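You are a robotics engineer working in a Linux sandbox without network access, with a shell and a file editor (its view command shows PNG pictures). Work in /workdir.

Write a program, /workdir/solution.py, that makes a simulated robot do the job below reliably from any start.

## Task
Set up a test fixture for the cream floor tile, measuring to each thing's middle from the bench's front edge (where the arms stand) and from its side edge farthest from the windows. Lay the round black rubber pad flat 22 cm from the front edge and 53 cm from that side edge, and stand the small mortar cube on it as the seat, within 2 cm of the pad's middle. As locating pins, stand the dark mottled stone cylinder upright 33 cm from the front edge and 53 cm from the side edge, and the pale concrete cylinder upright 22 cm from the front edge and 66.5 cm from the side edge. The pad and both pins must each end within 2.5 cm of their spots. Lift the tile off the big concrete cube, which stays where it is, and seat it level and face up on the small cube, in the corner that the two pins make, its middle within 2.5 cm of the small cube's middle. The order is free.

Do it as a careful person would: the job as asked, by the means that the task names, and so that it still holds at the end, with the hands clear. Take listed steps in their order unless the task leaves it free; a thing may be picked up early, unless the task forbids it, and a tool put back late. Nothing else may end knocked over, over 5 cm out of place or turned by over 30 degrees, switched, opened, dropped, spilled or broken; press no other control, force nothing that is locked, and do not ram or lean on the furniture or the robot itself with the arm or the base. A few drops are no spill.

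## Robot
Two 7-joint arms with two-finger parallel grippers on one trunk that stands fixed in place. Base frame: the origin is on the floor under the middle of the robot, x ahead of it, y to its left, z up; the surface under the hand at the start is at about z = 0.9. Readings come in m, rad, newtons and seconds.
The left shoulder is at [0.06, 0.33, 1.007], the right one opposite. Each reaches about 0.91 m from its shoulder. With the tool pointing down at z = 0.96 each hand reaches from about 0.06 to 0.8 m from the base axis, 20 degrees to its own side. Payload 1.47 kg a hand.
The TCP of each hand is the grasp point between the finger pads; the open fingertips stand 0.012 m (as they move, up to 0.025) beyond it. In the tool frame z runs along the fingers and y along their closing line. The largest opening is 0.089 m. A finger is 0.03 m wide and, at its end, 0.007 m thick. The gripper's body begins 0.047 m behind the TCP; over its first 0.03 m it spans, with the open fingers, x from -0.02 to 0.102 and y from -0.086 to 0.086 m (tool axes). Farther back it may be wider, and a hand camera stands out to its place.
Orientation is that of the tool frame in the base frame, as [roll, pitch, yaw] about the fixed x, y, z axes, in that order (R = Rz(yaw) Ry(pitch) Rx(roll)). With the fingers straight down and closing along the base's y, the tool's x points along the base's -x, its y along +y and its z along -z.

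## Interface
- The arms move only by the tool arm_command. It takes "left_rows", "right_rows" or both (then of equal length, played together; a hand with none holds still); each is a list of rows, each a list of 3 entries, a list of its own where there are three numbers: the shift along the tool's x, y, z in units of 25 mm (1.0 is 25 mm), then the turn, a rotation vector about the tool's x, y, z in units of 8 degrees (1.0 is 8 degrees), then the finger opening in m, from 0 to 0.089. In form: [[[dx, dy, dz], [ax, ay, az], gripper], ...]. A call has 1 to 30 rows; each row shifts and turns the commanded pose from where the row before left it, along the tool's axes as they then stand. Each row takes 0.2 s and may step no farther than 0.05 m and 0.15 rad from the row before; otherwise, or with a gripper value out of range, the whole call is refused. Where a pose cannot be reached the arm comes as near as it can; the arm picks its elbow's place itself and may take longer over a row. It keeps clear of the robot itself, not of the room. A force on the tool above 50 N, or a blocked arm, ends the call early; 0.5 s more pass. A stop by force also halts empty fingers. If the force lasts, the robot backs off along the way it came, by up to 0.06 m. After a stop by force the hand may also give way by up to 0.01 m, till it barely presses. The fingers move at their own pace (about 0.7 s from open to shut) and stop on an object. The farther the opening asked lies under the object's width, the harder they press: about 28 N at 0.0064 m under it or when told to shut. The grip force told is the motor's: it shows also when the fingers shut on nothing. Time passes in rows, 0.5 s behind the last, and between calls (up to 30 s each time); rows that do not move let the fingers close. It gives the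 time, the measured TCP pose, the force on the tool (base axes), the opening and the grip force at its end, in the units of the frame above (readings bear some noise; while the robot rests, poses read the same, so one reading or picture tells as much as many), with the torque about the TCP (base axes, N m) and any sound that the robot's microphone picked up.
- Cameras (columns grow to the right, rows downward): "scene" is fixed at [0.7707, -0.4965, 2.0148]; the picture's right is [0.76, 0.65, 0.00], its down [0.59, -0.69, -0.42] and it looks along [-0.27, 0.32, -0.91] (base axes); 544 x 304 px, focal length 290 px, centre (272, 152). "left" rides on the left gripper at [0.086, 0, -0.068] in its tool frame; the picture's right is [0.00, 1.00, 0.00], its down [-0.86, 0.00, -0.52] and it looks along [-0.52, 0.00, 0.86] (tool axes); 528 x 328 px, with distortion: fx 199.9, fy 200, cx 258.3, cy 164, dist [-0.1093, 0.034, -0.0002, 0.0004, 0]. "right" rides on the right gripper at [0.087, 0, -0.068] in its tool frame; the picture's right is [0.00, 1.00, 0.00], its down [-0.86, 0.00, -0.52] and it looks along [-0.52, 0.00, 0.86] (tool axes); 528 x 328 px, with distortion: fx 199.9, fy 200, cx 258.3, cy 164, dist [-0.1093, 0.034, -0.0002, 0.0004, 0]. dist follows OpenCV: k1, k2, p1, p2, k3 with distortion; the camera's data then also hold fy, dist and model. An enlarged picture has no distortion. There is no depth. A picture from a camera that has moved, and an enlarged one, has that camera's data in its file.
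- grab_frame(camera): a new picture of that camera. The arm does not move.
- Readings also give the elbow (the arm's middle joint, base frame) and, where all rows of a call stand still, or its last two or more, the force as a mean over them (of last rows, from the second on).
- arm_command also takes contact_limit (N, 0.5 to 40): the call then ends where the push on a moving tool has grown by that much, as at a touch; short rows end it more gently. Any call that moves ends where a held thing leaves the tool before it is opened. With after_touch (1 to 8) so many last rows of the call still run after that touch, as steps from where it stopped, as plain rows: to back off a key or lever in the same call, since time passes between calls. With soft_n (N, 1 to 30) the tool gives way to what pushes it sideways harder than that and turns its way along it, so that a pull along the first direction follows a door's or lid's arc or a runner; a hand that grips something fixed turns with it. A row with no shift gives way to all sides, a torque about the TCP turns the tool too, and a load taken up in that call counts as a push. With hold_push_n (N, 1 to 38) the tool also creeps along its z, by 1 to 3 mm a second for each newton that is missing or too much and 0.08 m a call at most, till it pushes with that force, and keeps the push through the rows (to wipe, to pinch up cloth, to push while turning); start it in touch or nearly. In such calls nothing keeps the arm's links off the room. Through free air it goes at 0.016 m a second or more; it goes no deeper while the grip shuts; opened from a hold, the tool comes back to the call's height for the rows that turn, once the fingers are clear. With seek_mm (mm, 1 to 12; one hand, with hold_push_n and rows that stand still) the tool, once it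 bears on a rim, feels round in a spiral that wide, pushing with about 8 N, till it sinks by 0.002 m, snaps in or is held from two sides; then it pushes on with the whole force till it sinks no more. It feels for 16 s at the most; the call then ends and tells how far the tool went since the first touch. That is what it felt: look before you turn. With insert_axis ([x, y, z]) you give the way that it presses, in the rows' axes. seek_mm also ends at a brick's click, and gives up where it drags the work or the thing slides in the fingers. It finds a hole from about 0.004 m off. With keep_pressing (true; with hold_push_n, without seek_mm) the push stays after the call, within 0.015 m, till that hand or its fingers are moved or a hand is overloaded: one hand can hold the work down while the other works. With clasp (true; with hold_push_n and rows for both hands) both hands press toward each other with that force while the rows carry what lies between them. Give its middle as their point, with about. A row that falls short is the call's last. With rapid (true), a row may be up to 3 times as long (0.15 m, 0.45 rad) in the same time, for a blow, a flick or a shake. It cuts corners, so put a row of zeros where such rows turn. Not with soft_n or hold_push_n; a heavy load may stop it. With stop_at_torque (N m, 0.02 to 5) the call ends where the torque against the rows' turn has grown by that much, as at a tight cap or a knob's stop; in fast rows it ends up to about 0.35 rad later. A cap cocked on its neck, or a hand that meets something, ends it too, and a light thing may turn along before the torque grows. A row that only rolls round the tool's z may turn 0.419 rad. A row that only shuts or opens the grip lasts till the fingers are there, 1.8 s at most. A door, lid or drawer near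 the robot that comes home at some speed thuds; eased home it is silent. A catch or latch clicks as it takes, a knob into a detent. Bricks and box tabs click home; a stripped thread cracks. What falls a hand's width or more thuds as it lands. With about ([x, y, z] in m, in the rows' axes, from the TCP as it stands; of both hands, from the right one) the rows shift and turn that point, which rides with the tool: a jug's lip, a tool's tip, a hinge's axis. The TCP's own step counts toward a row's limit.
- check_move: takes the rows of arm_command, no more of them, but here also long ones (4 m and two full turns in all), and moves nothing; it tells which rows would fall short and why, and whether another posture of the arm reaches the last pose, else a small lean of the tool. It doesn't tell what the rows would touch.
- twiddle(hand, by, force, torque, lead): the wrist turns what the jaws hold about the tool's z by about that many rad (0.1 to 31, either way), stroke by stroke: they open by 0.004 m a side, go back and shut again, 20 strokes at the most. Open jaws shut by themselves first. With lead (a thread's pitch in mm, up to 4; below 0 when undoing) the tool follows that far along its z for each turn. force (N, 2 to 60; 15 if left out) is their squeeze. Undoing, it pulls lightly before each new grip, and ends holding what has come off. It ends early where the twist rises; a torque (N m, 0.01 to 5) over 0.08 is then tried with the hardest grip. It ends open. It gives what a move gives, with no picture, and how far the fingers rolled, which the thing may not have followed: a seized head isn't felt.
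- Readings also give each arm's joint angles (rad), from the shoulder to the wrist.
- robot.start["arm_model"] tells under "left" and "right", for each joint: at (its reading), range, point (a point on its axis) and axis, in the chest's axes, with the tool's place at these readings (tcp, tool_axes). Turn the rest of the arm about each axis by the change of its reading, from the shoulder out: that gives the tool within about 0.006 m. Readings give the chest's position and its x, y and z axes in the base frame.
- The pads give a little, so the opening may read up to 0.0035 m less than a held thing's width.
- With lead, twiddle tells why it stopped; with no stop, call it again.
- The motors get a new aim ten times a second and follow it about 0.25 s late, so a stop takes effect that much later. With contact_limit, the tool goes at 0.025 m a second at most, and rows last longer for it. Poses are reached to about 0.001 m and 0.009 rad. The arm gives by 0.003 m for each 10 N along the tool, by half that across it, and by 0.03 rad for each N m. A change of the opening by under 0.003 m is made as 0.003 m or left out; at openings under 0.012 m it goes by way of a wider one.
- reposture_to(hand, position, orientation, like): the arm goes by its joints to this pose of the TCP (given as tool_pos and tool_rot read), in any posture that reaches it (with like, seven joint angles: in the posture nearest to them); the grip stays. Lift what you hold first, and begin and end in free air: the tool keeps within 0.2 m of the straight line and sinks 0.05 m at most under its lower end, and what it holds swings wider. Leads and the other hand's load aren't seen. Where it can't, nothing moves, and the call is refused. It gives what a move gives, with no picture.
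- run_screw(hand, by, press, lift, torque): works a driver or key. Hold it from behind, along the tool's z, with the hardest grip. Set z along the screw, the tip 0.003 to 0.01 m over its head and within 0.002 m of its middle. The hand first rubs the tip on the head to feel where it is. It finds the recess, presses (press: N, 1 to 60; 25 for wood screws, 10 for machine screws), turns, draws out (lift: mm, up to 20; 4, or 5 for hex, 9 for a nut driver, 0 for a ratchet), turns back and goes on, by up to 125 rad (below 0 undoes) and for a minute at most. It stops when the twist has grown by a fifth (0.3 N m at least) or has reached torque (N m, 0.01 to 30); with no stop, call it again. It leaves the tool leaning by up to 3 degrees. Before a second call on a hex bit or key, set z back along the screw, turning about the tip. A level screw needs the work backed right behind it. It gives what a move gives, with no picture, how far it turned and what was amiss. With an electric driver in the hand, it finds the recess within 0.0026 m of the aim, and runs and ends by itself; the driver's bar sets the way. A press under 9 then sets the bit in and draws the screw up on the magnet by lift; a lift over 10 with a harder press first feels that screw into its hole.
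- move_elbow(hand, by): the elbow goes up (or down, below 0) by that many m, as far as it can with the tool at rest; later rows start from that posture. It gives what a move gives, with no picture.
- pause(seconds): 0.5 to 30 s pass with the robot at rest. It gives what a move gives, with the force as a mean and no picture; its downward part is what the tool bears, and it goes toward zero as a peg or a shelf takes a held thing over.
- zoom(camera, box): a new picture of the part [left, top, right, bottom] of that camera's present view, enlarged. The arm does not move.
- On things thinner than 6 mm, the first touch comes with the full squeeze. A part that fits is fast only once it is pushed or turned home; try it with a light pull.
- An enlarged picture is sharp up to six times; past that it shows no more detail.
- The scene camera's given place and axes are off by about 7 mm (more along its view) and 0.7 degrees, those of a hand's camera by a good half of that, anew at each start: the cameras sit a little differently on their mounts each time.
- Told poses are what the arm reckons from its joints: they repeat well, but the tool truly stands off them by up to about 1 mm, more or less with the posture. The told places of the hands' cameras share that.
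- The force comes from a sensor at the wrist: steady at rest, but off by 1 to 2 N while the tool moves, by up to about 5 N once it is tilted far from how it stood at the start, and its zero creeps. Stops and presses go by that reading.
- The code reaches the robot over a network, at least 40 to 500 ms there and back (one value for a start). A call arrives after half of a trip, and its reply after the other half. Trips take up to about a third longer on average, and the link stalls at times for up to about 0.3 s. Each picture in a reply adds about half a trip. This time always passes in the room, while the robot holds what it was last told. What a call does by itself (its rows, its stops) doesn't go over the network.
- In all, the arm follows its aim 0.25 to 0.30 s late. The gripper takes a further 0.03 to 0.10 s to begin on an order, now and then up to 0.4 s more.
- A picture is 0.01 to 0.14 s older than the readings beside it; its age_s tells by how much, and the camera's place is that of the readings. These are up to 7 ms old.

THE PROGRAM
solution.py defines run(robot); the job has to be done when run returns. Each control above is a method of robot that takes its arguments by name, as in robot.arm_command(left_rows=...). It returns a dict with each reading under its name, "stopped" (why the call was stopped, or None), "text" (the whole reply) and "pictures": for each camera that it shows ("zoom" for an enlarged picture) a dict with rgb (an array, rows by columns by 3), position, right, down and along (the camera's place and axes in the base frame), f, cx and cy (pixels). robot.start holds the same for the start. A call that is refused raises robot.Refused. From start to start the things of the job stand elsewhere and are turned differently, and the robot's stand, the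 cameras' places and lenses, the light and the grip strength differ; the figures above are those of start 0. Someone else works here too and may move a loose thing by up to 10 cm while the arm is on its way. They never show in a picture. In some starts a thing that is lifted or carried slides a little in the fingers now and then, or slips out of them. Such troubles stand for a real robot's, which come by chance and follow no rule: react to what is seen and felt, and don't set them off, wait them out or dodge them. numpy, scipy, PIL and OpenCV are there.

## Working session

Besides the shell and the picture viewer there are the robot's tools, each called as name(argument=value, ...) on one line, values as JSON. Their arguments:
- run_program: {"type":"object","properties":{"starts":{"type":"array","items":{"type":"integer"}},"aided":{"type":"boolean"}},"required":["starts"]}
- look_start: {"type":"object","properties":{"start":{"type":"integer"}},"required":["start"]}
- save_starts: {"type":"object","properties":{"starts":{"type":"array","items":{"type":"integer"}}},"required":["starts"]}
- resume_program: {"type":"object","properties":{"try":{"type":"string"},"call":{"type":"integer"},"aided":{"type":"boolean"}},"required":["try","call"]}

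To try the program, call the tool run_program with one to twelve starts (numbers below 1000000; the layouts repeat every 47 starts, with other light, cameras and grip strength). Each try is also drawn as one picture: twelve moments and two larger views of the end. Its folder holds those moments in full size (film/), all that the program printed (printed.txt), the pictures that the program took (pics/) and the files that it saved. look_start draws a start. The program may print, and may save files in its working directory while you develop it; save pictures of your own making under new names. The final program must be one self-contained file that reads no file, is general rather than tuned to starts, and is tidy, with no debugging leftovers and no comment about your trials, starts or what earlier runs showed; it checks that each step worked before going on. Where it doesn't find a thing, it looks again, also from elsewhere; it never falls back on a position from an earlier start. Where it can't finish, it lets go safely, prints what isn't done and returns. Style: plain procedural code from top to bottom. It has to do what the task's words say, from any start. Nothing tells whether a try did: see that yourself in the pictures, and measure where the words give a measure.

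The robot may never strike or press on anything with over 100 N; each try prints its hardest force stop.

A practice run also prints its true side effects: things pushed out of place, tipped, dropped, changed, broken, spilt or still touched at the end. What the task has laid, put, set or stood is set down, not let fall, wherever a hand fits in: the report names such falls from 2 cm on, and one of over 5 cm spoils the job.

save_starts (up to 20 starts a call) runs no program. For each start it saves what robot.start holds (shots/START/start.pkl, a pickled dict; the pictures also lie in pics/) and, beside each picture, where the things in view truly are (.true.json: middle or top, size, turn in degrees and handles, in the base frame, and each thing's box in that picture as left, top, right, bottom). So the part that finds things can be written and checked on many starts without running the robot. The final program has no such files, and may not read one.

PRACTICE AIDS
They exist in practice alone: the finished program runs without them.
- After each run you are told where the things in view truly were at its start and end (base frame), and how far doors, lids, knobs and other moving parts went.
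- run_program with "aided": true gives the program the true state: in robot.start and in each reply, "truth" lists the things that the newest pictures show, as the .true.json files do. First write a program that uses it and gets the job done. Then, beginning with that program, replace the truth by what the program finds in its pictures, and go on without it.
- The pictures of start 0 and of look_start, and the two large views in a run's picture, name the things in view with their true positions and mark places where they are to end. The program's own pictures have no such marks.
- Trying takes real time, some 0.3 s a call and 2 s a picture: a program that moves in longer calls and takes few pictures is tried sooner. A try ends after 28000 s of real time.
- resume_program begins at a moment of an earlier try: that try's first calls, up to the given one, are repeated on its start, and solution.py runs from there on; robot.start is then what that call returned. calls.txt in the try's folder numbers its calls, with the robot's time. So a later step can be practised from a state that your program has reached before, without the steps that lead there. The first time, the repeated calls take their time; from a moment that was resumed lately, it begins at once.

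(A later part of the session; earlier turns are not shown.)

```bash
cd /workdir; ls; cat build.sh; wc -l src/*; cat src/a_head.py
```

```text
build.sh
clean.py
dev
old
pics
runs
shots
solution.py
src
start0
cd /workdir; cat src/a_head.py src/b_see.py src/c_track.py src/d_plan.py src/e_act.py > clean.py
if [ "$1" = clean ]; then cp clean.py solution.py; else cat clean.py src/z_dev.py > solution.py; fi
  305 src/a_head.py
  269 src/b_see.py
  104 src/c_track.py
  193 src/d_plan.py
  259 src/e_act.py
   59 src/z_dev.py
 1189 total
"""Sets up the tile's test fixture: rubber pad, mortar cube, two locating pins and the tile on its seat.

A pose is a pair (position, rotation matrix) in the base frame; many poses may be a pair of arrays.
Lengths are in m, angles in rad and forces in N.
"""
import cv2
import numpy as np
from scipy.optimize import least_squares
from scipy.sparse import csr_matrix
from scipy.sparse.csgraph import dijkstra
from scipy.spatial import cKDTree
from scipy.spatial.transform import Rotation

BENCH_Z = 0.9
UP = np.array([0.0, 0.0, 1.0])
HANDS = ("left", "right")
SIDE = {"left": 1.0, "right": -1.0}

# Half sizes along each thing's own axes. The block is the big concrete cube.
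HALF = {
    "pad": np.array([0.052, 0.052, 0.0064]),
    "cube": np.array([0.025, 0.025, 0.025]),
    "stone pin": np.array([0.027, 0.027, 0.05]),
    "concrete pin": np.array([0.027, 0.027, 0.05]),
    "tile": np.array([0.1, 0.075, 0.007]),
    "block": np.array([0.05, 0.05, 0.05]),
}
PINS = ("stone pin", "concrete pin")
ROUND = ("pad",) + PINS
SUPPORT = {"cube": "pad", "tile": "cube"}

# The colour of each thing's top against the bench's: ranges of brightness and of red over blue.
COLOURS = {
    "tile": ((0.93, 1.6), (1.0, 1.1)),
    "pad": ((0.0, 0.45), (0.5, 1.1)),
    "stone pin": ((0.4, 0.76), (0.95, 1.025)),
    "concrete pin": ((0.64, 1.0), (1.02, 1.12)),
    "cube": ((0.7, 1.15), (1.015, 1.12)),
}

# Distances from the bench's front edge and from its left edge; the windows are on the right.
SPOTS = {"pad": (0.22, 0.53), "stone pin": (0.33, 0.53), "concrete pin": (0.22, 0.665)}

# The concrete pin comes last, since the hand that brings the tile passes over its spot.
ORDER = ("stone pin", "pad", "cube", "tile", "concrete pin")

YAWS = np.radians(np.arange(-120, 121, 15))  # where a hand's camera may point

OPEN = 0.089          # finger openings: to take a thing,
RELEASE = 0.072       # to leave it,
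FORK = 0.06           # to push the pad,
SLOT = 0.036          # and round the tile's edge
LIFT = 0.018          # how high things are carried
PLAY = 0.006          # between the tile and each pin
LEAST_SCORE = 0.3     # how well an outline must fit to count as seen,
SURE_SCORE = 0.38     # and to be beyond doubt

now = {}          # the robot's latest readings
bench = {}        # "corner": the front left corner, "heading": the direction away from the front edge
things = {}       # name -> pose
held = {}         # name -> the hand, and the thing's position and rotation in the tool frame
corrections = {}  # camera -> shift and turn on its mount, in its own axes


class Trouble(Exception):
    """A step did not work."""


# ---------------------------------------------------------------- geometry

def turn(yaw):
    return Rotation.from_rotvec(np.multiply.outer(yaw, UP)).as_matrix()


def downward(yaw, lean=0.0):
    """Tool axes with the camera toward yaw and the fingers leaning from straight down toward yaw."""
    return turn(yaw) @ Rotation.from_euler("xy", [np.pi, -lean]).as_matrix()


def yaw_of(vector):
    return np.arctan2(vector[..., 1], vector[..., 0])


def wrap(angle, period=2 * np.pi):
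    return (angle + period / 2) % period - period / 2


def apart(a, b):
    """The level distance of two points."""
    return np.linalg.norm((a - b)[..., :2], axis=-1)


def backed(pose, distance):
    """The pose drawn back along the fingers."""
    return pose[0] - distance * pose[1][..., 2], pose[1]


def raised(pose, height):
    return pose[0] + height * UP, pose[1]


def stacked(poses):
    return tuple(np.array(part) for part in zip(*poses))


def in_between(poses, step):
    """Poses in even steps along straight lines through the given ones."""
    path = [poses[0]]
    for (p, r), (q, s) in zip(poses, poses[1:]):
        twist = Rotation.from_matrix(r.T @ s).as_rotvec()
        count = int(max(np.linalg.norm(q - p) / step, np.linalg.norm(twist) / 0.12)) + 1
        parts = np.arange(1, count + 1)[:, None] / count
        path += zip(p + parts * (q - p), r @ Rotation.from_rotvec(parts * twist).as_matrix())
    return path


def grid(reach, step, level=True):
    """Offsets up to reach, in a level disc or in a ball."""
    count = round(reach / step)
    line = np.arange(-count, count + 1) * step
    offsets = np.stack(np.meshgrid(line, line, [0.0] if level else line), -1).reshape(-1, 3)
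    return offsets[np.linalg.norm(offsets, axis=1) < (count + 0.5) * step]


def on_bench(from_front, from_side, height=0.0):
    return bench["corner"] + turn(bench["heading"]) @ [from_front, -from_side, height]


def bench_distances(points):
    """How far points lie from the front edge and from the side edge."""
    return ((points - bench["corner"]) @ turn(bench["heading"]))[..., :2] * [1, -1]


def distance_to(name, points, pose=None):
    """The distance of points from a thing's surface, below 0 inside it."""
    centre, rotation = pose or things[name]
    local = np.abs((points - centre) @ rotation)
    if name in ROUND:
        beyond = np.stack([np.hypot(local[..., 0], local[..., 1]), local[..., 2]], -1) - HALF[name][1:]
    else:
        beyond = local - HALF[name]
    return np.linalg.norm(np.maximum(beyond, 0), axis=-1) + np.minimum(beyond.max(-1), 0)


def resting(name, places):
    """The thing's middle at these places: on its support if that is there, else on the bench (the tile: on the block)."""
    floor = np.full(places.shape[:-1], BENCH_Z + (2 * HALF["block"][2] if name == "tile" else 0))
    support = SUPPORT.get(name)
    if support in things:
        middle = things[support][0]
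        floor = np.where(apart(places, middle) < HALF[support][0] + 0.005, middle[2] + HALF[support][2], floor)
    return places * [1, 1, 0] + np.multiply.outer(floor + HALF[name][2], UP)


def rests_on(name, support):
    above = things[name][0] - things[support][0]
    return apart(above, 0) < HALF[support][0] + 0.005 and abs(above[2] - HALF[name][2] - HALF[support][2]) < 0.005


# ---------------------------------------------------------------- the arms' shape and reach

def tool(hand):
    return np.array(now[hand + "_tool_pos"]), Rotation.from_euler("xyz", now[hand + "_tool_rot"]).as_matrix()


def shoulder(hand):
    return np.array(now["chest position"]) + now["arm_model"][hand]["point"][0]


def fingertip(opening):
    """How far the fingertips stand beyond the TCP."""
    return np.sqrt(0.055 ** 2 - (opening / 2 - 0.009) ** 2) - 0.030


def hand_balls(opening):
    """Balls (x, y, z, radius in the tool frame) that fill the hand."""
    tip, inner = fingertip(opening), opening / 2
    balls = [(0.086, 0, -0.072, 0.02), (0.06, 0, -0.1, 0.012), (-0.045, 0, -0.085, 0.02), (-0.045, 0, -0.11, 0.02)]
    balls += [(0, 0, z, 0.041) for z in (-0.14, -0.175, -0.21, -0.247)]
    for side in (-1, 1):
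        balls += [(x, side * (inner + 0.005), tip - back, 0.006) for x in (-0.01, 0.01) for back in (0.006, 0.02)]
        balls += [(0, side * (inner + 0.012), tip - 0.038, 0.015), (0, side * (inner + 0.026), tip - 0.061, 0.017),
                  (0, side * (inner / 2 + 0.03), tip / 2 - 0.076, 0.017),
                  (0, side * 0.018, -0.067, 0.02), (0, side * 0.018, -0.105, 0.035)]
    return np.array(balls)


def wrist_centres(hand, poses):
    """Where the wrist's joints meet: 0.247 m behind the TCP and 0.076 m off the tool's axis, toward the shoulder."""
    behind, axes = backed(poses, 0.247)[0], poses[1][..., 2]
    inward = shoulder(hand) - behind
    inward -= (inward * axes).sum(-1, keepdims=True) * axes
    return behind + 0.076 * inward / np.linalg.norm(inward, axis=-1, keepdims=True)


def spare_reach(hand, poses):
    """For each pose, how far the arm is from being stretched or folded."""
    span = np.linalg.norm(wrist_centres(hand, poses) - shoulder(hand), axis=-1)
    return np.minimum(0.648 - span, span - 0.25)


def spare_twist(hand, places, yaws, lean):
    """How much farther the hand could turn its camera toward the shoulder."""
    return 1.9 - 0.8 * lean - np.abs(wrap(yaws - yaw_of(places - shoulder(hand))))


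def hand_gaps(hand, poses, opening, skip):
    """For each pose, the least gap that hand and forearm leave to the bench and to the things."""
    balls = hand_balls(opening)
    centres = poses[0][:, None] + balls[:, :3] @ poses[1].transpose(0, 2, 1)
    gaps = (centres[..., 2] - balls[:, 3] - BENCH_Z).min(1) + 0.012

    wrists = wrist_centres(hand, poses)
    inward = shoulder(hand) - wrists
    span = np.linalg.norm(inward, axis=1, keepdims=True)
    inward /= span
    across = np.cross(inward, UP)
    across /= np.linalg.norm(across, axis=1, keepdims=True)
    bend = np.arccos(np.clip((span ** 2 + 0.351 ** 2 - 0.298 ** 2) / (2 * 0.351 * span), -1, 1))
    forearm = np.cos(bend) * inward + np.sin(bend) * np.cross(across, inward)
    arm = [wrists + offset * across for offset in (-0.05, 0, 0.05)]
    arm += [wrists + length * forearm for length in (0.06, 0.12, 0.18, 0.24, 0.3, 0.35)]
    centres = np.concatenate([centres, np.stack(arm, 1)], 1)
    radii = np.r_[balls[:, 3], [0.043] * 3, [0.033] * 4, [0.052] * 2]
    for name in set(things) - set(skip):
        gaps = np.minimum(gaps, (distance_to(name, centres) - radii).min(1))
    return gaps


def standing_gaps(name, places, skip=()):
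    """For each place, the least gap that the thing, standing there, leaves to the others and to the bench's edges."""
    radius = HALF[name][0] * (1 if name in ROUND else np.sqrt(2))
    heights = BENCH_Z + (np.array([0.005]) if name == "pad" else np.array([0.005, 0.04, 0.07, 0.105]))
    columns = places[:, None] * [1, 1, 0] + np.outer(heights, UP)
    gaps = bench_distances(places).min(1)
    for other in set(things) - {name, *skip}:
        gaps = np.minimum(gaps, distance_to(other, columns).min(1) - radius)
    return gaps


# ---------------------------------------------------------------- moving

def note(reply):
    """Keeps a reply's readings, and lets a held thing follow the hand."""
    now.update(reply)
    for name, (hand, offset, rotation) in held.items():
        position, axes = tool(hand)
        things[name] = position + axes @ offset, axes @ rotation
    return reply


def move(robot, hand, poses, opening, step=0.035, **options):
    """Moves the hand in straight lines through the poses. Gives the reason if it was stopped."""
    path = in_between([tool(hand), *poses], step)
    rows = [[(r.T @ (q - p) / 0.025).tolist(), (Rotation.from_matrix(r.T @ s).as_rotvec(degrees=True) / 8).tolist(), opening]
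            for (p, r), (q, s) in zip(path, path[1:])]
    for first in range(0, len(rows), 30):
        if note(robot.arm_command(**{hand + "_rows": rows[first:first + 30]}, **options))["stopped"]:
            break
    return now["stopped"]


def set_fingers(robot, hand, opening):
    note(robot.arm_command(**{hand + "_rows": [[[0, 0, 0], [0, 0, 0], opening]] * 3}))


def downward_force(robot, hand, seconds=0.5):
    return -note(robot.pause(seconds=seconds))[hand + "_mean force"][2]


def reposture(robot, hand, pose, like):
    note(robot.reposture_to(hand=hand, position=pose[0].tolist(), like=like,
                            orientation=Rotation.from_matrix(pose[1]).as_euler("xyz").tolist()))


def rise(robot, hand, height):
    """Takes the hand up to that height, drawing it in where the arm would not reach."""
    position, rotation = tool(hand)
    if position[2] < height - 0.01:
        goal = np.r_[position[:2], height]
        while spare_reach(hand, (goal, rotation)) < 0.005 and apart(goal, shoulder(hand)) > 0.55:
            goal[:2] += 0.02 * (shoulder(hand) - goal)[:2]
        move(robot, hand, [(goal, rotation)], min(now[hand + "_opening"], OPEN))


def park(robot, hand):
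    """Takes the empty hand up and out to its own side, with the arm in its plain posture."""
    pose = np.array([0.28, SIDE[hand] * 0.6, BENCH_Z + 0.35]), downward(SIDE[hand] * 0.6)
    if np.linalg.norm(tool(hand)[0] - pose[0]) > 0.02:
        rise(robot, hand, BENCH_Z + 0.27)
        reposture(robot, hand, pose, [-0.9, -0.4, 0, 1.2, 0, 1.7, 0])


def travel(robot, hand, pose, opening=OPEN):
    """Takes the empty hand over everything to the pose, with the other hand out of the way."""
    park(robot, HANDS[hand == "left"])
    way = [pose]
    swing = Rotation.from_matrix(tool(hand)[1].T @ pose[1]).magnitude()
    if apart(tool(hand)[0], pose[0]) > 0.03 or swing > 0.3:
        if swing > 1.2:
            park(robot, hand)
        rise(robot, hand, BENCH_Z + 0.19)
        way.insert(0, raised(pose, max(BENCH_Z + 0.19 - pose[0][2], 0)))
    if move(robot, hand, way, opening):
        raise Trouble("the %s hand was stopped on its way" % hand)
```

```bash
cd /workdir; cat src/b_see.py
```

```text
# ---------------------------------------------------------------- pictures

def corrected(view, correction):
    return dict(view, position=view["position"] + view["axes"] @ correction[:3],
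                axes=view["axes"] @ Rotation.from_rotvec(correction[3:]).as_matrix())


def camera_of(picture, camera):
    """Where the camera stood for this picture, and its lens."""
    view = {key: picture[key] for key in ("position", "f", "cx", "cy")}
    view["axes"] = np.column_stack([picture["right"], picture["down"], picture["along"]])
    return corrected(view, corrections.get(camera, np.zeros(6)))


def project(view, points):
    """Pixel columns, rows and depths of points."""
    local = (points - view["position"]) @ view["axes"]
    depth = np.maximum(local[..., 2], 0.02)
    return view["cx"] + view["f"] * local[..., 0] / depth, view["cy"] + view["f"] * local[..., 1] / depth, depth


def sample(image, columns, rows):
    """The image's values at a table of places; 0 outside it."""
    return cv2.remap(image, columns.astype(np.float32), rows.astype(np.float32), cv2.INTER_LINEAR)


def sharp_edges(rgb):
    """For each pixel, how clearly an edge in brightness or hue stands out, as a vector at twice its normal's angle."""
    channels = cv2.GaussianBlur(np.log(rgb + 20) @ np.float32([[1, 1, 1], [1, -1, 1], [1, 0, -2]]), (0, 0), 1.0)
    slopes = cv2.Sobel(channels, -1, 1, 0) + 1j * cv2.Sobel(channels, -1, 0, 1)
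    slopes /= np.median(np.abs(slopes), axis=(0, 1)) + 1e-3
    energy = (np.abs(slopes) ** 2).sum(2)
    edges = (slopes ** 2).sum(2) / (energy + cv2.GaussianBlur(energy, (0, 0), 4.0) + 4.0)
    return np.dstack([edges.real, edges.imag]).astype(np.float32)


def robot_balls():
    """Balls (x, y, z, radius in the base frame) that cover both hands and arms."""
    balls = []
    for hand in HANDS:
        pose = tool(hand)
        balls += [(*(pose[0] + pose[1] @ ball[:3]), ball[3]) for ball in hand_balls(now[hand + "_opening"])]
        joints = [backed(pose, 0.247)[0], wrist_centres(hand, pose), now[hand + "_elbow"], shoulder(hand)]
        balls += [(*centre, 0.05) for a, b in zip(joints, joints[1:]) for centre in np.linspace(a, b, 9)]
    return np.array(balls)


def view_of(picture, camera):
    """A picture made ready for measuring: the camera's data, the colours without distortion and the edges."""
    rgb = picture["rgb"].astype(np.float32)
    if "dist" in picture:
        lens, plain = (np.array([[picture["f"], 0, picture["cx"]], [0, picture[f], picture["cy"]], [0, 0, 1]])
                       for f in ("fy", "f"))
        rgb = cv2.undistort(rgb, lens, np.array(picture["dist"]), None, plain)
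    return dict(camera_of(picture, camera), rgb=rgb, edges=sharp_edges(rgb), robot=robot_balls())


def take_view(robot, camera):
    return view_of(note(robot.grab_frame(camera=camera))["pictures"][camera], camera)


def take_close_up(robot, point):
    """The scene camera's enlarged view of the surroundings of a point."""
    whole = robot.start["pictures"]["scene"]
    column, row, depth = project(camera_of(whole, "scene"), point)
    size = np.array(whole["rgb"].shape[1::-1])
    half = size * min(0.19 * whole["f"] / depth / size[1], 0.5)
    middle = np.clip([column, row], half, size - half)
    box = np.r_[middle - half, middle + half].round().astype(int).tolist()
    return view_of(note(robot.zoom(camera="scene", box=box))["pictures"]["zoom"], "scene")


# ---------------------------------------------------------------- matching outlines

def edge_pieces(half, is_round, length):
    """A box's or cylinder's edges in short pieces: middle, span, the normals of the two faces, and whether it is sharp."""
    if is_round:
        corners = turn(np.linspace(0, 2 * np.pi, 24, endpoint=False))[:, :, 0] * half
    else:
        corners = np.array([(1, 1, 0), (-1, 1, 0), (-1, -1, 0), (1, -1, 0)]) * half
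    sides = np.roll(corners, -1, 0) - corners
    normals = np.cross(sides, UP) / np.linalg.norm(sides, axis=1, keepdims=True)
    up, pieces = half[2] * UP, []
    for i, (corner, side, normal) in enumerate(zip(corners, sides, normals)):
        for start, span, other, sharp in ((corner + up, side, UP, True), (corner - up, side, -UP, True),
                                          (corner - up, 2 * up, normals[i - 1], not is_round)):
            count = int(np.linalg.norm(span) / length) + 1
            pieces += [(start + (k + 0.5) / count * span, span / count, normal, other, sharp) for k in range(count)]
    return pieces


def outline(name):
    return stacked(edge_pieces(HALF[name], name in ROUND, 0.3 * HALF[name].max()))


def depth_map(view, skip=None):
    """For each pixel, the depth of the robot or of a known thing that covers it."""
    depths = np.full(view["rgb"].shape[:2], 9, np.float32)
    balls = sorted(zip(*project(view, view["robot"][:, :3]), view["robot"][:, 3]), key=lambda ball: -ball[2])
    for column, row, depth, radius in balls:
        if depth > 2 * radius:
            cv2.circle(depths, (int(column), int(row)), int(1.15 * view["f"] * radius / depth) + 2, depth - radius, -1)
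    for name in set(things) - {skip}:
        columns, rows, reaches = project(view, things[name][0] + outline(name)[0] @ things[name][1].T)
        if reaches.min() > 0.02:
            covered = cv2.fillConvexPoly(np.zeros(depths.shape, np.uint8), cv2.convexHull(np.int32(np.c_[columns, rows])), 1)
            rows, columns = np.nonzero(cv2.dilate(covered, np.ones((5, 5))))
            rays = np.c_[columns - view["cx"], rows - view["cy"], np.full(len(rows), view["f"])] @ view["axes"].T / view["f"]
            lengths, depth = np.linalg.norm(rays, axis=1), np.full(len(rows), reaches.min())
            for _ in range(8):
                gaps = distance_to(name, view["position"] + depth[:, None] * rays) - 4 * depth / view["f"]
                depth = np.minimum(depth + np.maximum(gaps, 0) / lengths, reaches.max())
            depths[rows, columns] = np.minimum(depths[rows, columns], depth)
    return depths


def edge_scores(view, depths, model, centres, rotation):
    """For each centre, how well the model's visible edges lie on the picture's, and the share of them that is in view."""
    middles, spans, first, second = [np.float32(part @ rotation.T) for part in model[:4]]
    to_camera, axes = np.float32(view["position"] - centres), np.float32(view["axes"])
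    facing = [to_camera @ normals.T > (middles * normals).sum(1) for normals in (first, second)]
    shown = (facing[0] != facing[1]) | (facing[0] & model[4])
    used = shown.any(0)
    x, y, depth = [middles[used] @ axis - (to_camera @ axis)[:, None] for axis in axes.T]
    depth = np.maximum(depth, 0.02)
    x, y = x / depth, y / depth
    dx, dy, dz = (spans[used] @ axes).T
    dx, dy = dx - x * dz, dy - y * dz
    length = np.hypot(dx, dy) + 1e-9
    columns, rows = view["cx"] + view["f"] * x, view["cy"] + view["f"] * y
    edges = sample(view["edges"], columns, rows)
    agreement = (edges[..., 0] * (dy * dy - dx * dx) - edges[..., 1] * 2 * dx * dy) / length ** 2
    weights = shown[:, used] * length / depth
    weights = weights / (weights.sum(1, keepdims=True) + 1e-9) * (sample(depths, columns, rows) > depth - 0.012)
    share = weights.sum(1)
    return (weights * agreement).sum(1) / (0.25 + 0.75 * share), share


def best_poses(view, depths, model, centres, rotations, count=1):
    """The best-scoring poses that lie apart from each other, as (score, share in view, centre, rotation)."""
    batches = np.array_split(centres, len(centres) // 4000 + 1)
    results = np.array([np.hstack([edge_scores(view, depths, model, batch, rotation) for batch in batches])
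                        for rotation in rotations])
    scores, best = results[:, 0].max(0), []
    while len(best) < count and scores.max() > -1:
        place = scores.argmax()
        way = results[:, 0, place].argmax()
        best.append((*results[way, :, place], centres[place], rotations[way]))
        scores[apart(centres, centres[place]) < 0.018] = -1
    return best


def softened(view, pixels):
    return dict(view, edges=cv2.GaussianBlur(view["edges"], (0, 0), pixels))


def colours_at(view, depths, points):
    """The colours of those points that nothing known hides."""
    columns, rows, depth = project(view, points[None])
    return sample(view["rgb"], columns, rows)[sample(depths, columns, rows) > depth - 0.012]


def has_its_colour(view, depths, name, centre, rotation):
    points = outline(name)[0] @ rotation.T
    rim = points[points[:, 2] > points[:, 2].max() - 0.004]
    top = colours_at(view, depths, centre + np.vstack([rim * [part, part, 1] for part in (0.5, 0.65, 0.78, 0.88)]))
    around = np.r_[centre[:2], BENCH_Z] + grid(HALF[name][0] + 0.13, 0.01)
    ground = colours_at(view, depths, around[(bench_distances(around).min(1) > 0) & (apart(around, centre) > HALF[name][0] + 0.04)])
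    if min(len(top), len(ground)) < 10:
        return False
    brightness = np.median(top.mean(1)) / np.median(ground.mean(1))
    warmth = np.median(top[:, 0] / (top[:, 2] + 1e-3)) / np.median(ground[:, 0] / (ground[:, 2] + 1e-3))
    return all(low <= value <= high for value, (low, high) in zip((brightness, warmth), COLOURS[name]))


def candidates(view, name, near, reach):
    """Poses within reach of a point that fit the thing's outline and colour, as (score, share in view, pose), the best first."""
    depths, model = depth_map(view, name), outline(name)
    pixel = np.linalg.norm(near - view["position"]) / view["f"]
    step = np.clip(3 * pixel, 0.003, 0.005)
    centres = near + grid(reach, step)
    if name not in held:
        centres = resting(name, centres[bench_distances(centres).min(1) > -0.01])
    for other in set(things) - {name}:
        centres = centres[distance_to(other, centres) > HALF[name].min() - 0.008]
    columns, rows, _ = project(view, centres)
    centres = centres[(columns > 0) & (columns < depths.shape[1]) & (rows > 0) & (rows < depths.shape[0])]
    if not len(centres):
        return []
    swing = step / HALF[name][0]
    yaws = [0.0] if name in ROUND else np.arange(0, np.pi if name == "tile" else np.pi / 2, swing)
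    found = []
    for _, _, centre, rotation in best_poses(softened(view, 0.67 * step / pixel), depths, model, centres, turn(yaws), 10):
        for part in (1 / 2, 1 / 6, 1 / 18):
            rotations = [rotation] if name in ROUND else turn(np.arange(-2, 3) * part * swing) @ rotation
            score, share, centre, rotation = best_poses(view, depths, model, centre + part * grid(3 * step, step), rotations)[0]
        if share > 0.4 and has_its_colour(view, depths, name, centre, rotation):
            found.append((score, share, (centre, rotation)))
    return sorted(found, key=lambda entry: -entry[0])


def locate(view, name, near, reach, plainly=False):
    """The thing's pose, if the view shows it within reach of a point; with plainly, only a clear and full sight counts."""
    for score, share, pose in candidates(view, name, near, reach)[:1]:
        if score > LEAST_SCORE and (not plainly or score > SURE_SCORE and share > 0.7):
            return pose
    return None


# ---------------------------------------------------------------- calibrating the cameras

def misfits(correction, view, seen, true, doubts):
    """How far the corrected camera sees the true points off the seen ones, and how unlikely the correction is."""
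    columns, rows, depths = project(view, seen)
    off = np.array(project(corrected(view, correction), true)[:2]) - [columns, rows]
    return np.r_[(off * depths / view["f"] / doubts).ravel(), correction / np.repeat([0.005, 0.007], 3)]


def calibrate(camera, view, seen, true, doubts):
    """Finds how the camera sits on its mount from where points seem to be and where they are."""
    corrections[camera] = least_squares(misfits, np.zeros(6), x_scale=0.005, loss="soft_l1", f_scale=2,
                                        args=(view, np.array(seen), np.array(true), np.array(doubts))).x


def calibrate_hand(view, hand):
    """Calibrates a hand's camera on its own open fingertips. Gives the view as corrected."""
    tips = np.array([[0, -0.0479, 0], [0, 0.0479, 0]])
    model = stacked([(middle + tip, *rest) for tip in tips
                     for middle, *rest in edge_pieces(np.array([0.015, 0.0035, 0.012]), False, 0.003) if middle[2] > -0.011])
    depths = np.full(view["rgb"].shape[:2], 9, np.float32)
    centre, rotation = tool(hand)
    for reach, step, blur in ((0.02, 0.0012, 2.0), (0.0024, 0.0004, 0.5), (0.0006, 0.0001, 0.5)):
        rolls = Rotation.from_rotvec(np.outer(np.arange(-2, 3) * 6 * step, view["axes"][:, 2])).as_matrix()
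        score, _, centre, rotation = best_poses(softened(view, blur), depths, model,
                                                centre + grid(reach, step, level=False), rolls @ rotation)[0]
    if score < LEAST_SCORE:
        return view
    calibrate(hand, view, centre + tips @ rotation.T, tool(hand)[0] + tips @ tool(hand)[1].T, 0.0002)
    return corrected(view, corrections[hand])


# ---------------------------------------------------------------- the bench's edges

def measure_bench(view):
    """Fits the front and left edges as two square lines where the bench's colour ends. Tells whether both were seen."""
    depths = depth_map(view)
    colour = np.median(colours_at(view, depths, np.array([0.62, 0.25, BENCH_Z]) + grid(0.12, 0.01)), axis=0)
    ratios = cv2.GaussianBlur(view["rgb"], (0, 0), 1.0) / np.float32(colour) + 0.01
    blueness = np.log(ratios[..., 2] / ratios[..., 0])
    likeness = np.clip(1.5 - blueness / 0.08, 0, 1) * np.clip((ratios.mean(2) - 0.45) / 0.3, 0, 1)
    across, along = np.arange(0.1, 1.0, 0.001), np.arange(-0.2, 0.9, 0.005)
    best = None
    for heading in np.radians(np.arange(-10, 10.1, 0.2)):
        forward, left, _ = turn(heading).T
        edges = []
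        for outward, direction, sign in ((forward, left, -1), (left, forward, 1)):
            points = across[:, None, None] * outward + along[:, None] * direction + BENCH_Z * UP
            columns, rows, depth = project(view, points)
            level = np.where(sample(depths, columns, rows) > 8.9, sample(likeness, columns, rows), np.nan)
            lengths = 0.005 * np.nansum(sign * (level[:-4] - level[4:]), axis=1)
            edges.append((lengths.max(), across[lengths.argmax() + 2] * outward))
        lengths, offsets = zip(*edges)
        if best is None or sum(lengths) > sum(best[0]):
            best = lengths, sum(offsets) + BENCH_Z * UP, heading
    if min(best[0]) > 0.08:
        bench.update(corner=best[1], heading=best[2])
    return min(best[0]) > 0.08
```

```bash
cd /workdir; cat src/c_track.py src/d_plan.py
```

```text
# ---------------------------------------------------------------- keeping track of the things

def observe(view, name, reach=0.13, plainly=False):
    """Tells whether the thing is seen near its last place. Notes its pose from a sharp, steep view, or if it has moved."""
    pose = locate(view, name, things[name][0], reach, plainly)
    if pose is not None:
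        line = pose[0] - view["position"]
        distance = np.linalg.norm(line)
        if distance < 0.0016 * view["f"] and line[2] < -0.5 * distance or apart(pose[0], things[name][0]) > 0.01:
            things[name] = pose
    return pose is not None


def look(robot, hand, target=None):
    """Brings the things near the hand's camera up to date. Tells whether the target was seen."""
    view = take_view(robot, hand)
    near = [name for name in COLOURS if name not in held and np.linalg.norm(things[name][0] - view["position"]) < 0.4]
    return target in [name for name in near if observe(view, name, plainly=name != target)]


def others_moved(earlier, target):
    return any(apart(earlier[name][0], things[name][0]) > 0.01 for name in things if name != target)


def overlook(robot, hand, point):
    """The hand camera's view of a point from well above."""
    yaw, distance = yaw_of(point - shoulder(hand)), apart(point, shoulder(hand))
    span = np.clip(distance - 0.03, 0.35, 0.6)
    position = shoulder(hand) * [1, 1, 0] + turn(yaw) @ [span, 0, BENCH_Z + 0.29]
    travel(robot, hand, (position, downward(yaw, 0.45 + distance - span)))
    view = take_view(robot, hand)
    return view if hand in corrections else calibrate_hand(view, hand)


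def nearer_hand(point):
    return HANDS[int(apart(point, shoulder("right")) < apart(point, shoulder("left")))]


def find(robot, name, overview):
    """Searches the bench: at the likely places of the overview, enlarged, and then with the hands' cameras."""
    middle = on_bench(0.3, 0.55)
    guesses = [things[name][0]] if name in things else []
    guesses += [pose[0] for _, _, pose in candidates(overview, name, middle, 0.65)[:3]]
    places = [on_bench(from_front, from_side) for from_front in (0.15, 0.45) for from_side in (0.25, 0.55, 0.85)]
    places = guesses[:1] + [places[i] for i in np.argsort(apart(np.array(places), (guesses or [middle])[0]))]
    best, best_score = None, LEAST_SCORE
    for count, point in enumerate(guesses + places):
        if count < len(guesses):
            found = candidates(take_close_up(robot, point), name, point, 0.13)
        else:
            found = candidates(overlook(robot, nearer_hand(point), point), name, point, 0.3)
        if found and found[0][0] > best_score:
            best_score, _, best = found[0]
        if best_score > SURE_SCORE or best is not None and count >= len(guesses):
            break
    if best is None:
        raise Trouble("the %s is not to be seen" % name)
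    things[name] = best


def look_over(robot):
    """With the hands out of the way, checks that each thing is where it was last seen, unless the tile covers it."""
    for hand in HANDS:
        park(robot, hand)
    overview = take_view(robot, "scene")
    for name in COLOURS:
        covered = name in ("pad", "cube") and rests_on("tile", "cube")
        if not covered and not observe(overview, name, 0.03):
            find(robot, name, overview)


def survey(robot):
    """Measures the bench, finds the things and calibrates the three cameras."""
    for hand in HANDS:
        park(robot, hand)
    for point in ((0.45, 0.33, BENCH_Z), (0.6, 0.55, BENCH_Z), (0.45, 0.1, BENCH_Z)):
        if measure_bench(overlook(robot, "left", np.array(point))):
            break
    else:
        raise Trouble("the bench's edges are not to be seen")
    views = [overlook(robot, "left", on_bench(0.2, 0.22))]
    measure_bench(views[0])

    park(robot, "left")
    overview = take_view(robot, "scene")
    for name in COLOURS:
        find(robot, name, overview)
        things.setdefault("block", raised(things["tile"], -HALF["tile"][2] - HALF["block"][2]))
    views.append(overlook(robot, "right", things["tile"][0]))

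    seen, true, doubts = [], [], []
    for name in COLOURS:
        distances = [np.linalg.norm(things[name][0] - view["position"]) for view in views]
        pose = locate(views[np.argmin(distances)], name, things[name][0], 0.04)
        if pose is not None:
            seen.append(things[name][0])
            true.append(pose[0])
            doubts.append(0.02 * min(distances) ** 2)
            things[name] = pose
    if seen:
        calibrate("scene", overview, seen, true, doubts)
    things["block"] = raised(things["tile"], -HALF["tile"][2] - HALF["block"][2])


# ---------------------------------------------------------------- planning
# A plan is a hand and its way: a list of poses that begins at the thing. Where there is no way, the plan is None.

def grip_poses(name, centres, yaws, lean):
    """The hand's poses on the cube or on an upright pin. A hand that leans far takes a pin higher up."""
    far = np.clip((lean - 0.75) / 0.25, 0, 1)
    offset = [0, 0, 0.009] if name == "cube" else [-0.008 * far, 0, 0.027 + 0.013 * far]
    return centres + turn(yaws) @ offset, downward(yaws, lean)


def ignored_with(name):
    """What does not hinder a hand that moves this thing."""
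    return (name, "pad") if name == "cube" else (name,)


def grip_costs(hand, name, centre, yaws, lean, opening):
    """How awkward the grip is at each yaw; infinite where it is out of reach or the hand would touch something."""
    grips = grip_poses(name, centre, yaws, lean)
    stages = [raised(grips, LIFT)] + [backed(grips, distance) for distance in (0, 0.03, 0.06, 0.09, 0.12)]
    reach = np.min([spare_reach(hand, poses) for poses in stages], axis=0)
    twist = spare_twist(hand, centre, yaws, lean)
    costs = np.where((reach > 0.001) & (twist > 0), 0.1 * (2 - twist) + 20 * np.maximum(0.025 - reach, 0), np.inf)
    if np.isfinite(costs).any():
        gaps = np.min([hand_gaps(hand, poses, opening, ignored_with(name)) for poses in stages], axis=0)
        costs += np.where(gaps > 0.003, 40 * np.maximum(0.025 - gaps, 0), np.inf)
    return costs


def shortest_way(hand, name, goal, lean, takes, puts, skip):
    """The best low way over a lattice of places and yaws. The ends are rows of x, y, yaw and cost."""
    start = things[name][0]
    places = (start + goal) / 2 + grid(apart(start, goal) / 2 + 0.16, 0.015)
    nodes = np.array([(x, y, yaw) for x, y, _ in places[standing_gaps(name, places, skip) > 0.004] for yaw in YAWS])
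    nodes = np.vstack([takes[:, :3], puts[:, :3], nodes.reshape(-1, 3)])
    is_end = np.arange(len(nodes)) < len(takes) + len(puts)
    centres = np.c_[nodes[:, :2], np.full(len(nodes), max(start[2], goal[2]) + LIFT)]
    positions, rotations = grip_poses(name, centres, nodes[:, 2], lean)

    reach = spare_reach(hand, (positions, rotations))
    usable = np.flatnonzero(is_end | (reach > 0.002) & (spare_twist(hand, centres, nodes[:, 2], lean) > 0))
    gaps = np.zeros(len(nodes))
    gaps[usable] = np.minimum(hand_gaps(hand, (positions[usable], rotations[usable]), RELEASE, ignored_with(name)),
                              standing_gaps(name, centres[usable], skip))
    usable = np.flatnonzero(is_end | (gaps > 0.004))
    effort = 1 + 20 * np.maximum(1 - gaps / 0.035, 0) ** 2 + 100 * np.maximum(0.015 - reach, 0)

    scaled = nodes * [1, 1, 0.06]
    first, second = usable[cKDTree(scaled[usable]).query_pairs(0.027, output_type="ndarray")].T
    lengths = (np.linalg.norm(scaled[first] - scaled[second], axis=1) + 1e-6) * (effort[first] + effort[second]) / 2
    costs, previous = dijkstra(csr_matrix((lengths, (first, second)), shape=(len(nodes),) * 2), directed=False,
                               indices=np.arange(len(takes)), return_predecessors=True)
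    costs = takes[:, 3:] + costs[:, len(takes):len(takes) + len(puts)] + puts[:, 3]
    if np.isinf(costs.min()):
        return None
    take, put = np.unravel_index(costs.argmin(), costs.shape)
    chain = [len(takes) + put]
    while chain[0] != take:
        chain.insert(0, previous[take, chain[0]])
    return [grip_poses(name, start, takes[take, 2], lean)] + [(positions[i], rotations[i]) for i in chain]


def plan_carry(name, goal):
    """The plan for taking the cube or a pin from above, with the least lean that reaches both places."""
    start, rotation = things[name]
    skip = ("pad",) if name == "cube" and max(start[2], goal[2]) > BENCH_Z + HALF["cube"][2] + 0.005 else ()
    if standing_gaps(name, goal[None], skip)[0] < 0.002:
        return None
    take_yaws = wrap(yaw_of(rotation[:, 0]) + np.arange(4) * np.pi / 2) if name == "cube" else YAWS
    take_yaws = take_yaws[np.abs(take_yaws) <= YAWS.max()]
    choices = []
    for hand in HANDS:
        for lean in np.radians([0, 10, 20, 30, 35, 40, 45, 50, 55, 60, 65]):
            ends = []
            for centre, yaws, opening in ((start, take_yaws, OPEN), (goal, YAWS, RELEASE)):
                costs = grip_costs(hand, name, centre, yaws, lean, opening)
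                ends.append(np.c_[np.tile(centre[:2], (len(yaws), 1)), yaws, costs][np.isfinite(costs)])
            if len(ends[0]) and len(ends[1]):
                stretch = apart(start, shoulder(hand)) + apart(goal, shoulder(hand))
                choices.append((ends[0][:, 3].min() + ends[1][:, 3].min() + lean + stretch / 2, hand, lean, ends))
    for _, hand, lean, ends in sorted(choices, key=lambda choice: choice[0])[:6]:
        way = shortest_way(hand, name, goal, lean, *ends, skip)
        if way:
            return hand, way
    return None


def plan_straight_push(start, end):
    """The cost and the plan for pushing the pad with the flanks of two parted fingers."""
    skip = ("pad", "cube") if rests_on("cube", "pad") else ("pad",)
    places = np.linspace(start, end, int(apart(start, end) / 0.01) + 2)
    pad_gaps = standing_gaps("pad", places, skip)
    best = np.inf, None
    if pad_gaps.min() < min(pad_gaps[0], 0.004):
        return best
    direction = yaw_of(end - start)
    ahead = turn(direction)[:, 0]
    for flank, lean in ((1, 0.0), (-1, 0.0), (-1, 0.3), (-1, 0.6)):
        yaw = direction if flank > 0 else wrap(direction + np.pi)
        rotation = downward(yaw, lean)
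        behind = np.sqrt(HALF["pad"][0] ** 2 - (FORK / 2) ** 2) + 0.009 * np.tan(lean) - 0.0015
        offset = (0.004 - HALF["pad"][2]) * UP - behind * ahead - rotation @ [0.015 * flank, 0, fingertip(FORK)]
        way = [(start + offset - 0.012 * ahead, rotation), (end + offset, rotation)]
        path = stacked([backed(way[0], 0.04), backed(way[0], 0.08), way[0], *[(place + offset, rotation) for place in places]])
        for hand in HANDS:
            reach, twist = spare_reach(hand, path).min(), spare_twist(hand, path[0], yaw, lean).min()
            if reach < 0.004 or twist < 0 or abs(yaw) > YAWS.max():
                continue
            gap = hand_gaps(hand, path, FORK, skip).min()
            if "cube" in skip:
                gap = min(gap, hand_gaps(hand, stacked([(things["pad"][0] + offset, rotation)]), FORK, set(things) - {"cube"})[0])
            cost = (0.15 + apart(start, end) + lean + 0.02 * flank * -1 + 0.03 * (2 - twist) + 5 * max(0.025 - reach, 0)
                    + 20 * max(0.016 - gap, 0) + 20 * max(0.016 - pad_gaps[1:].min(), 0))
            if gap > 0.004 and cost < best[0]:
                best = cost, (hand, way)
    return best


def plan_push(goal):
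    """The plan for pushing the pad straight to the goal, or for the first of two pushes."""
    start = things["pad"][0]
    best_cost, best_plan = plan_straight_push(start, goal)
    for via in (start + goal) / 2 + grid(apart(start, goal) / 2 + 0.08, 0.025):
        if 0.3 + apart(start, via) + apart(via, goal) < best_cost and min(apart(start, via), apart(via, goal)) > 0.02:
            cost, plan = plan_straight_push(start, via)
            cost += plan_straight_push(via, goal)[0] if plan else 0
            if cost < best_cost:
                best_cost, best_plan = cost, plan
    return best_plan


def tile_heading():
    """The direction of the tile's short sides, away from the robot."""
    return bench["heading"] + wrap(yaw_of(things["tile"][1][:, 1]) - bench["heading"], np.pi)


def edge_grip(centre, heading):
    """The left hand's pose on the tile's left edge: level, aimed at its middle, the wrist and camera toward the robot."""
    along = turn(heading + 0.22) @ [0, -1, 0]
    return centre - 0.084 * along, np.column_stack([np.cross(-UP, along), -UP, along])


def plan_tile(goal):
    """The plan for the tile: up, across, down a little short of the goal, and then level on to just above it."""
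    take, put = edge_grip(things["tile"][0], tile_heading()), edge_grip(goal, bench["heading"])
    aside = put[0] - 0.012 * turn(bench["heading"])[:, 0], put[1]
    top = max(take[0][2], put[0][2]) + 0.025
    way = [take, raised(take, top - take[0][2]), raised(aside, top - put[0][2]), raised(aside, 0.012), raised(put, 0.012)]
    path = stacked(in_between([raised(backed(take, 0.1), 0.17), backed(take, 0.07), *way, put, backed(put, 0.07)], 0.015))
    gaps = [hand_gaps("left", path, SLOT, ("tile", "block", "cube", "pad")).min() - 0.002]
    for name in set(PINS) & set(things):
        gaps += [distance_to("tile", np.r_[things[name][0][:2], goal[2]], (middle, turn(bench["heading"] + np.pi / 2)))
                 - HALF[name][0] for middle in (goal, goal + aside[0] - put[0])]
    return ("left", way) if min(gaps) > 0.002 and spare_reach("left", path).min() > 0 else None


def plan_move(name, goal):
    if name == "pad":
        return plan_push(goal)
    return plan_tile(goal) if name == "tile" else plan_carry(name, goal)


def plan_if(other, pose, name, goal):
    """The plan for the thing if the other one had that pose, or with None if it were gone."""
    before = things[other]
    things[other] = pose or raised(before, 9.0)
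    plan = plan_move(name, goal)
    things[other] = before
    return plan


def waiting_places(name):
    """Places where the thing could wait, the handiest first: near, and clear of the others and of the tile's way."""
    places = np.array([on_bench(from_front, from_side, HALF[name][2])
                       for from_front in np.arange(0.06, 0.52, 0.04) for from_side in np.arange(0.12, 1.0, 0.05)])
    busy = np.vstack([np.linspace(things["block"][0], on_bench(0.2, 0.25), 14), [on_bench(*spot) for spot in SPOTS.values()]])
    stretch = np.minimum(*[apart(places, shoulder(hand)) for hand in HANDS])
    gaps, way = standing_gaps(name, places), apart(places, things[name][0])
    costs = (way + 3 * np.maximum(stretch - 0.7, 0) + 10 * np.maximum(0.08 - gaps, 0)
             + 10 * np.maximum(0.15 - apart(places[:, None], busy).min(1), 0))
    return [places[i] for i in np.argsort(costs) if gaps[i] > 0.02 and stretch[i] < 0.88 and way[i] > 0.04]


def plan_room(name, goal):
    """Which thing to stand where, so that there is a plan for this one. It may be the thing itself."""
    movable = [other for other in ("concrete pin", "cube", "stone pin") if other == name or not rests_on(other, "pad")]
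    hindering = [other for other in movable if other != name and plan_if(other, None, name, goal)]
    for other in [name] * (name in movable) + hindering:
        for place in waiting_places(other)[:20]:
            if plan_if(other, (place, things[other][1]), name, goal) and plan_carry(other, place):
                return other, place
    raise Trouble("there is no free way for the " + name)
```

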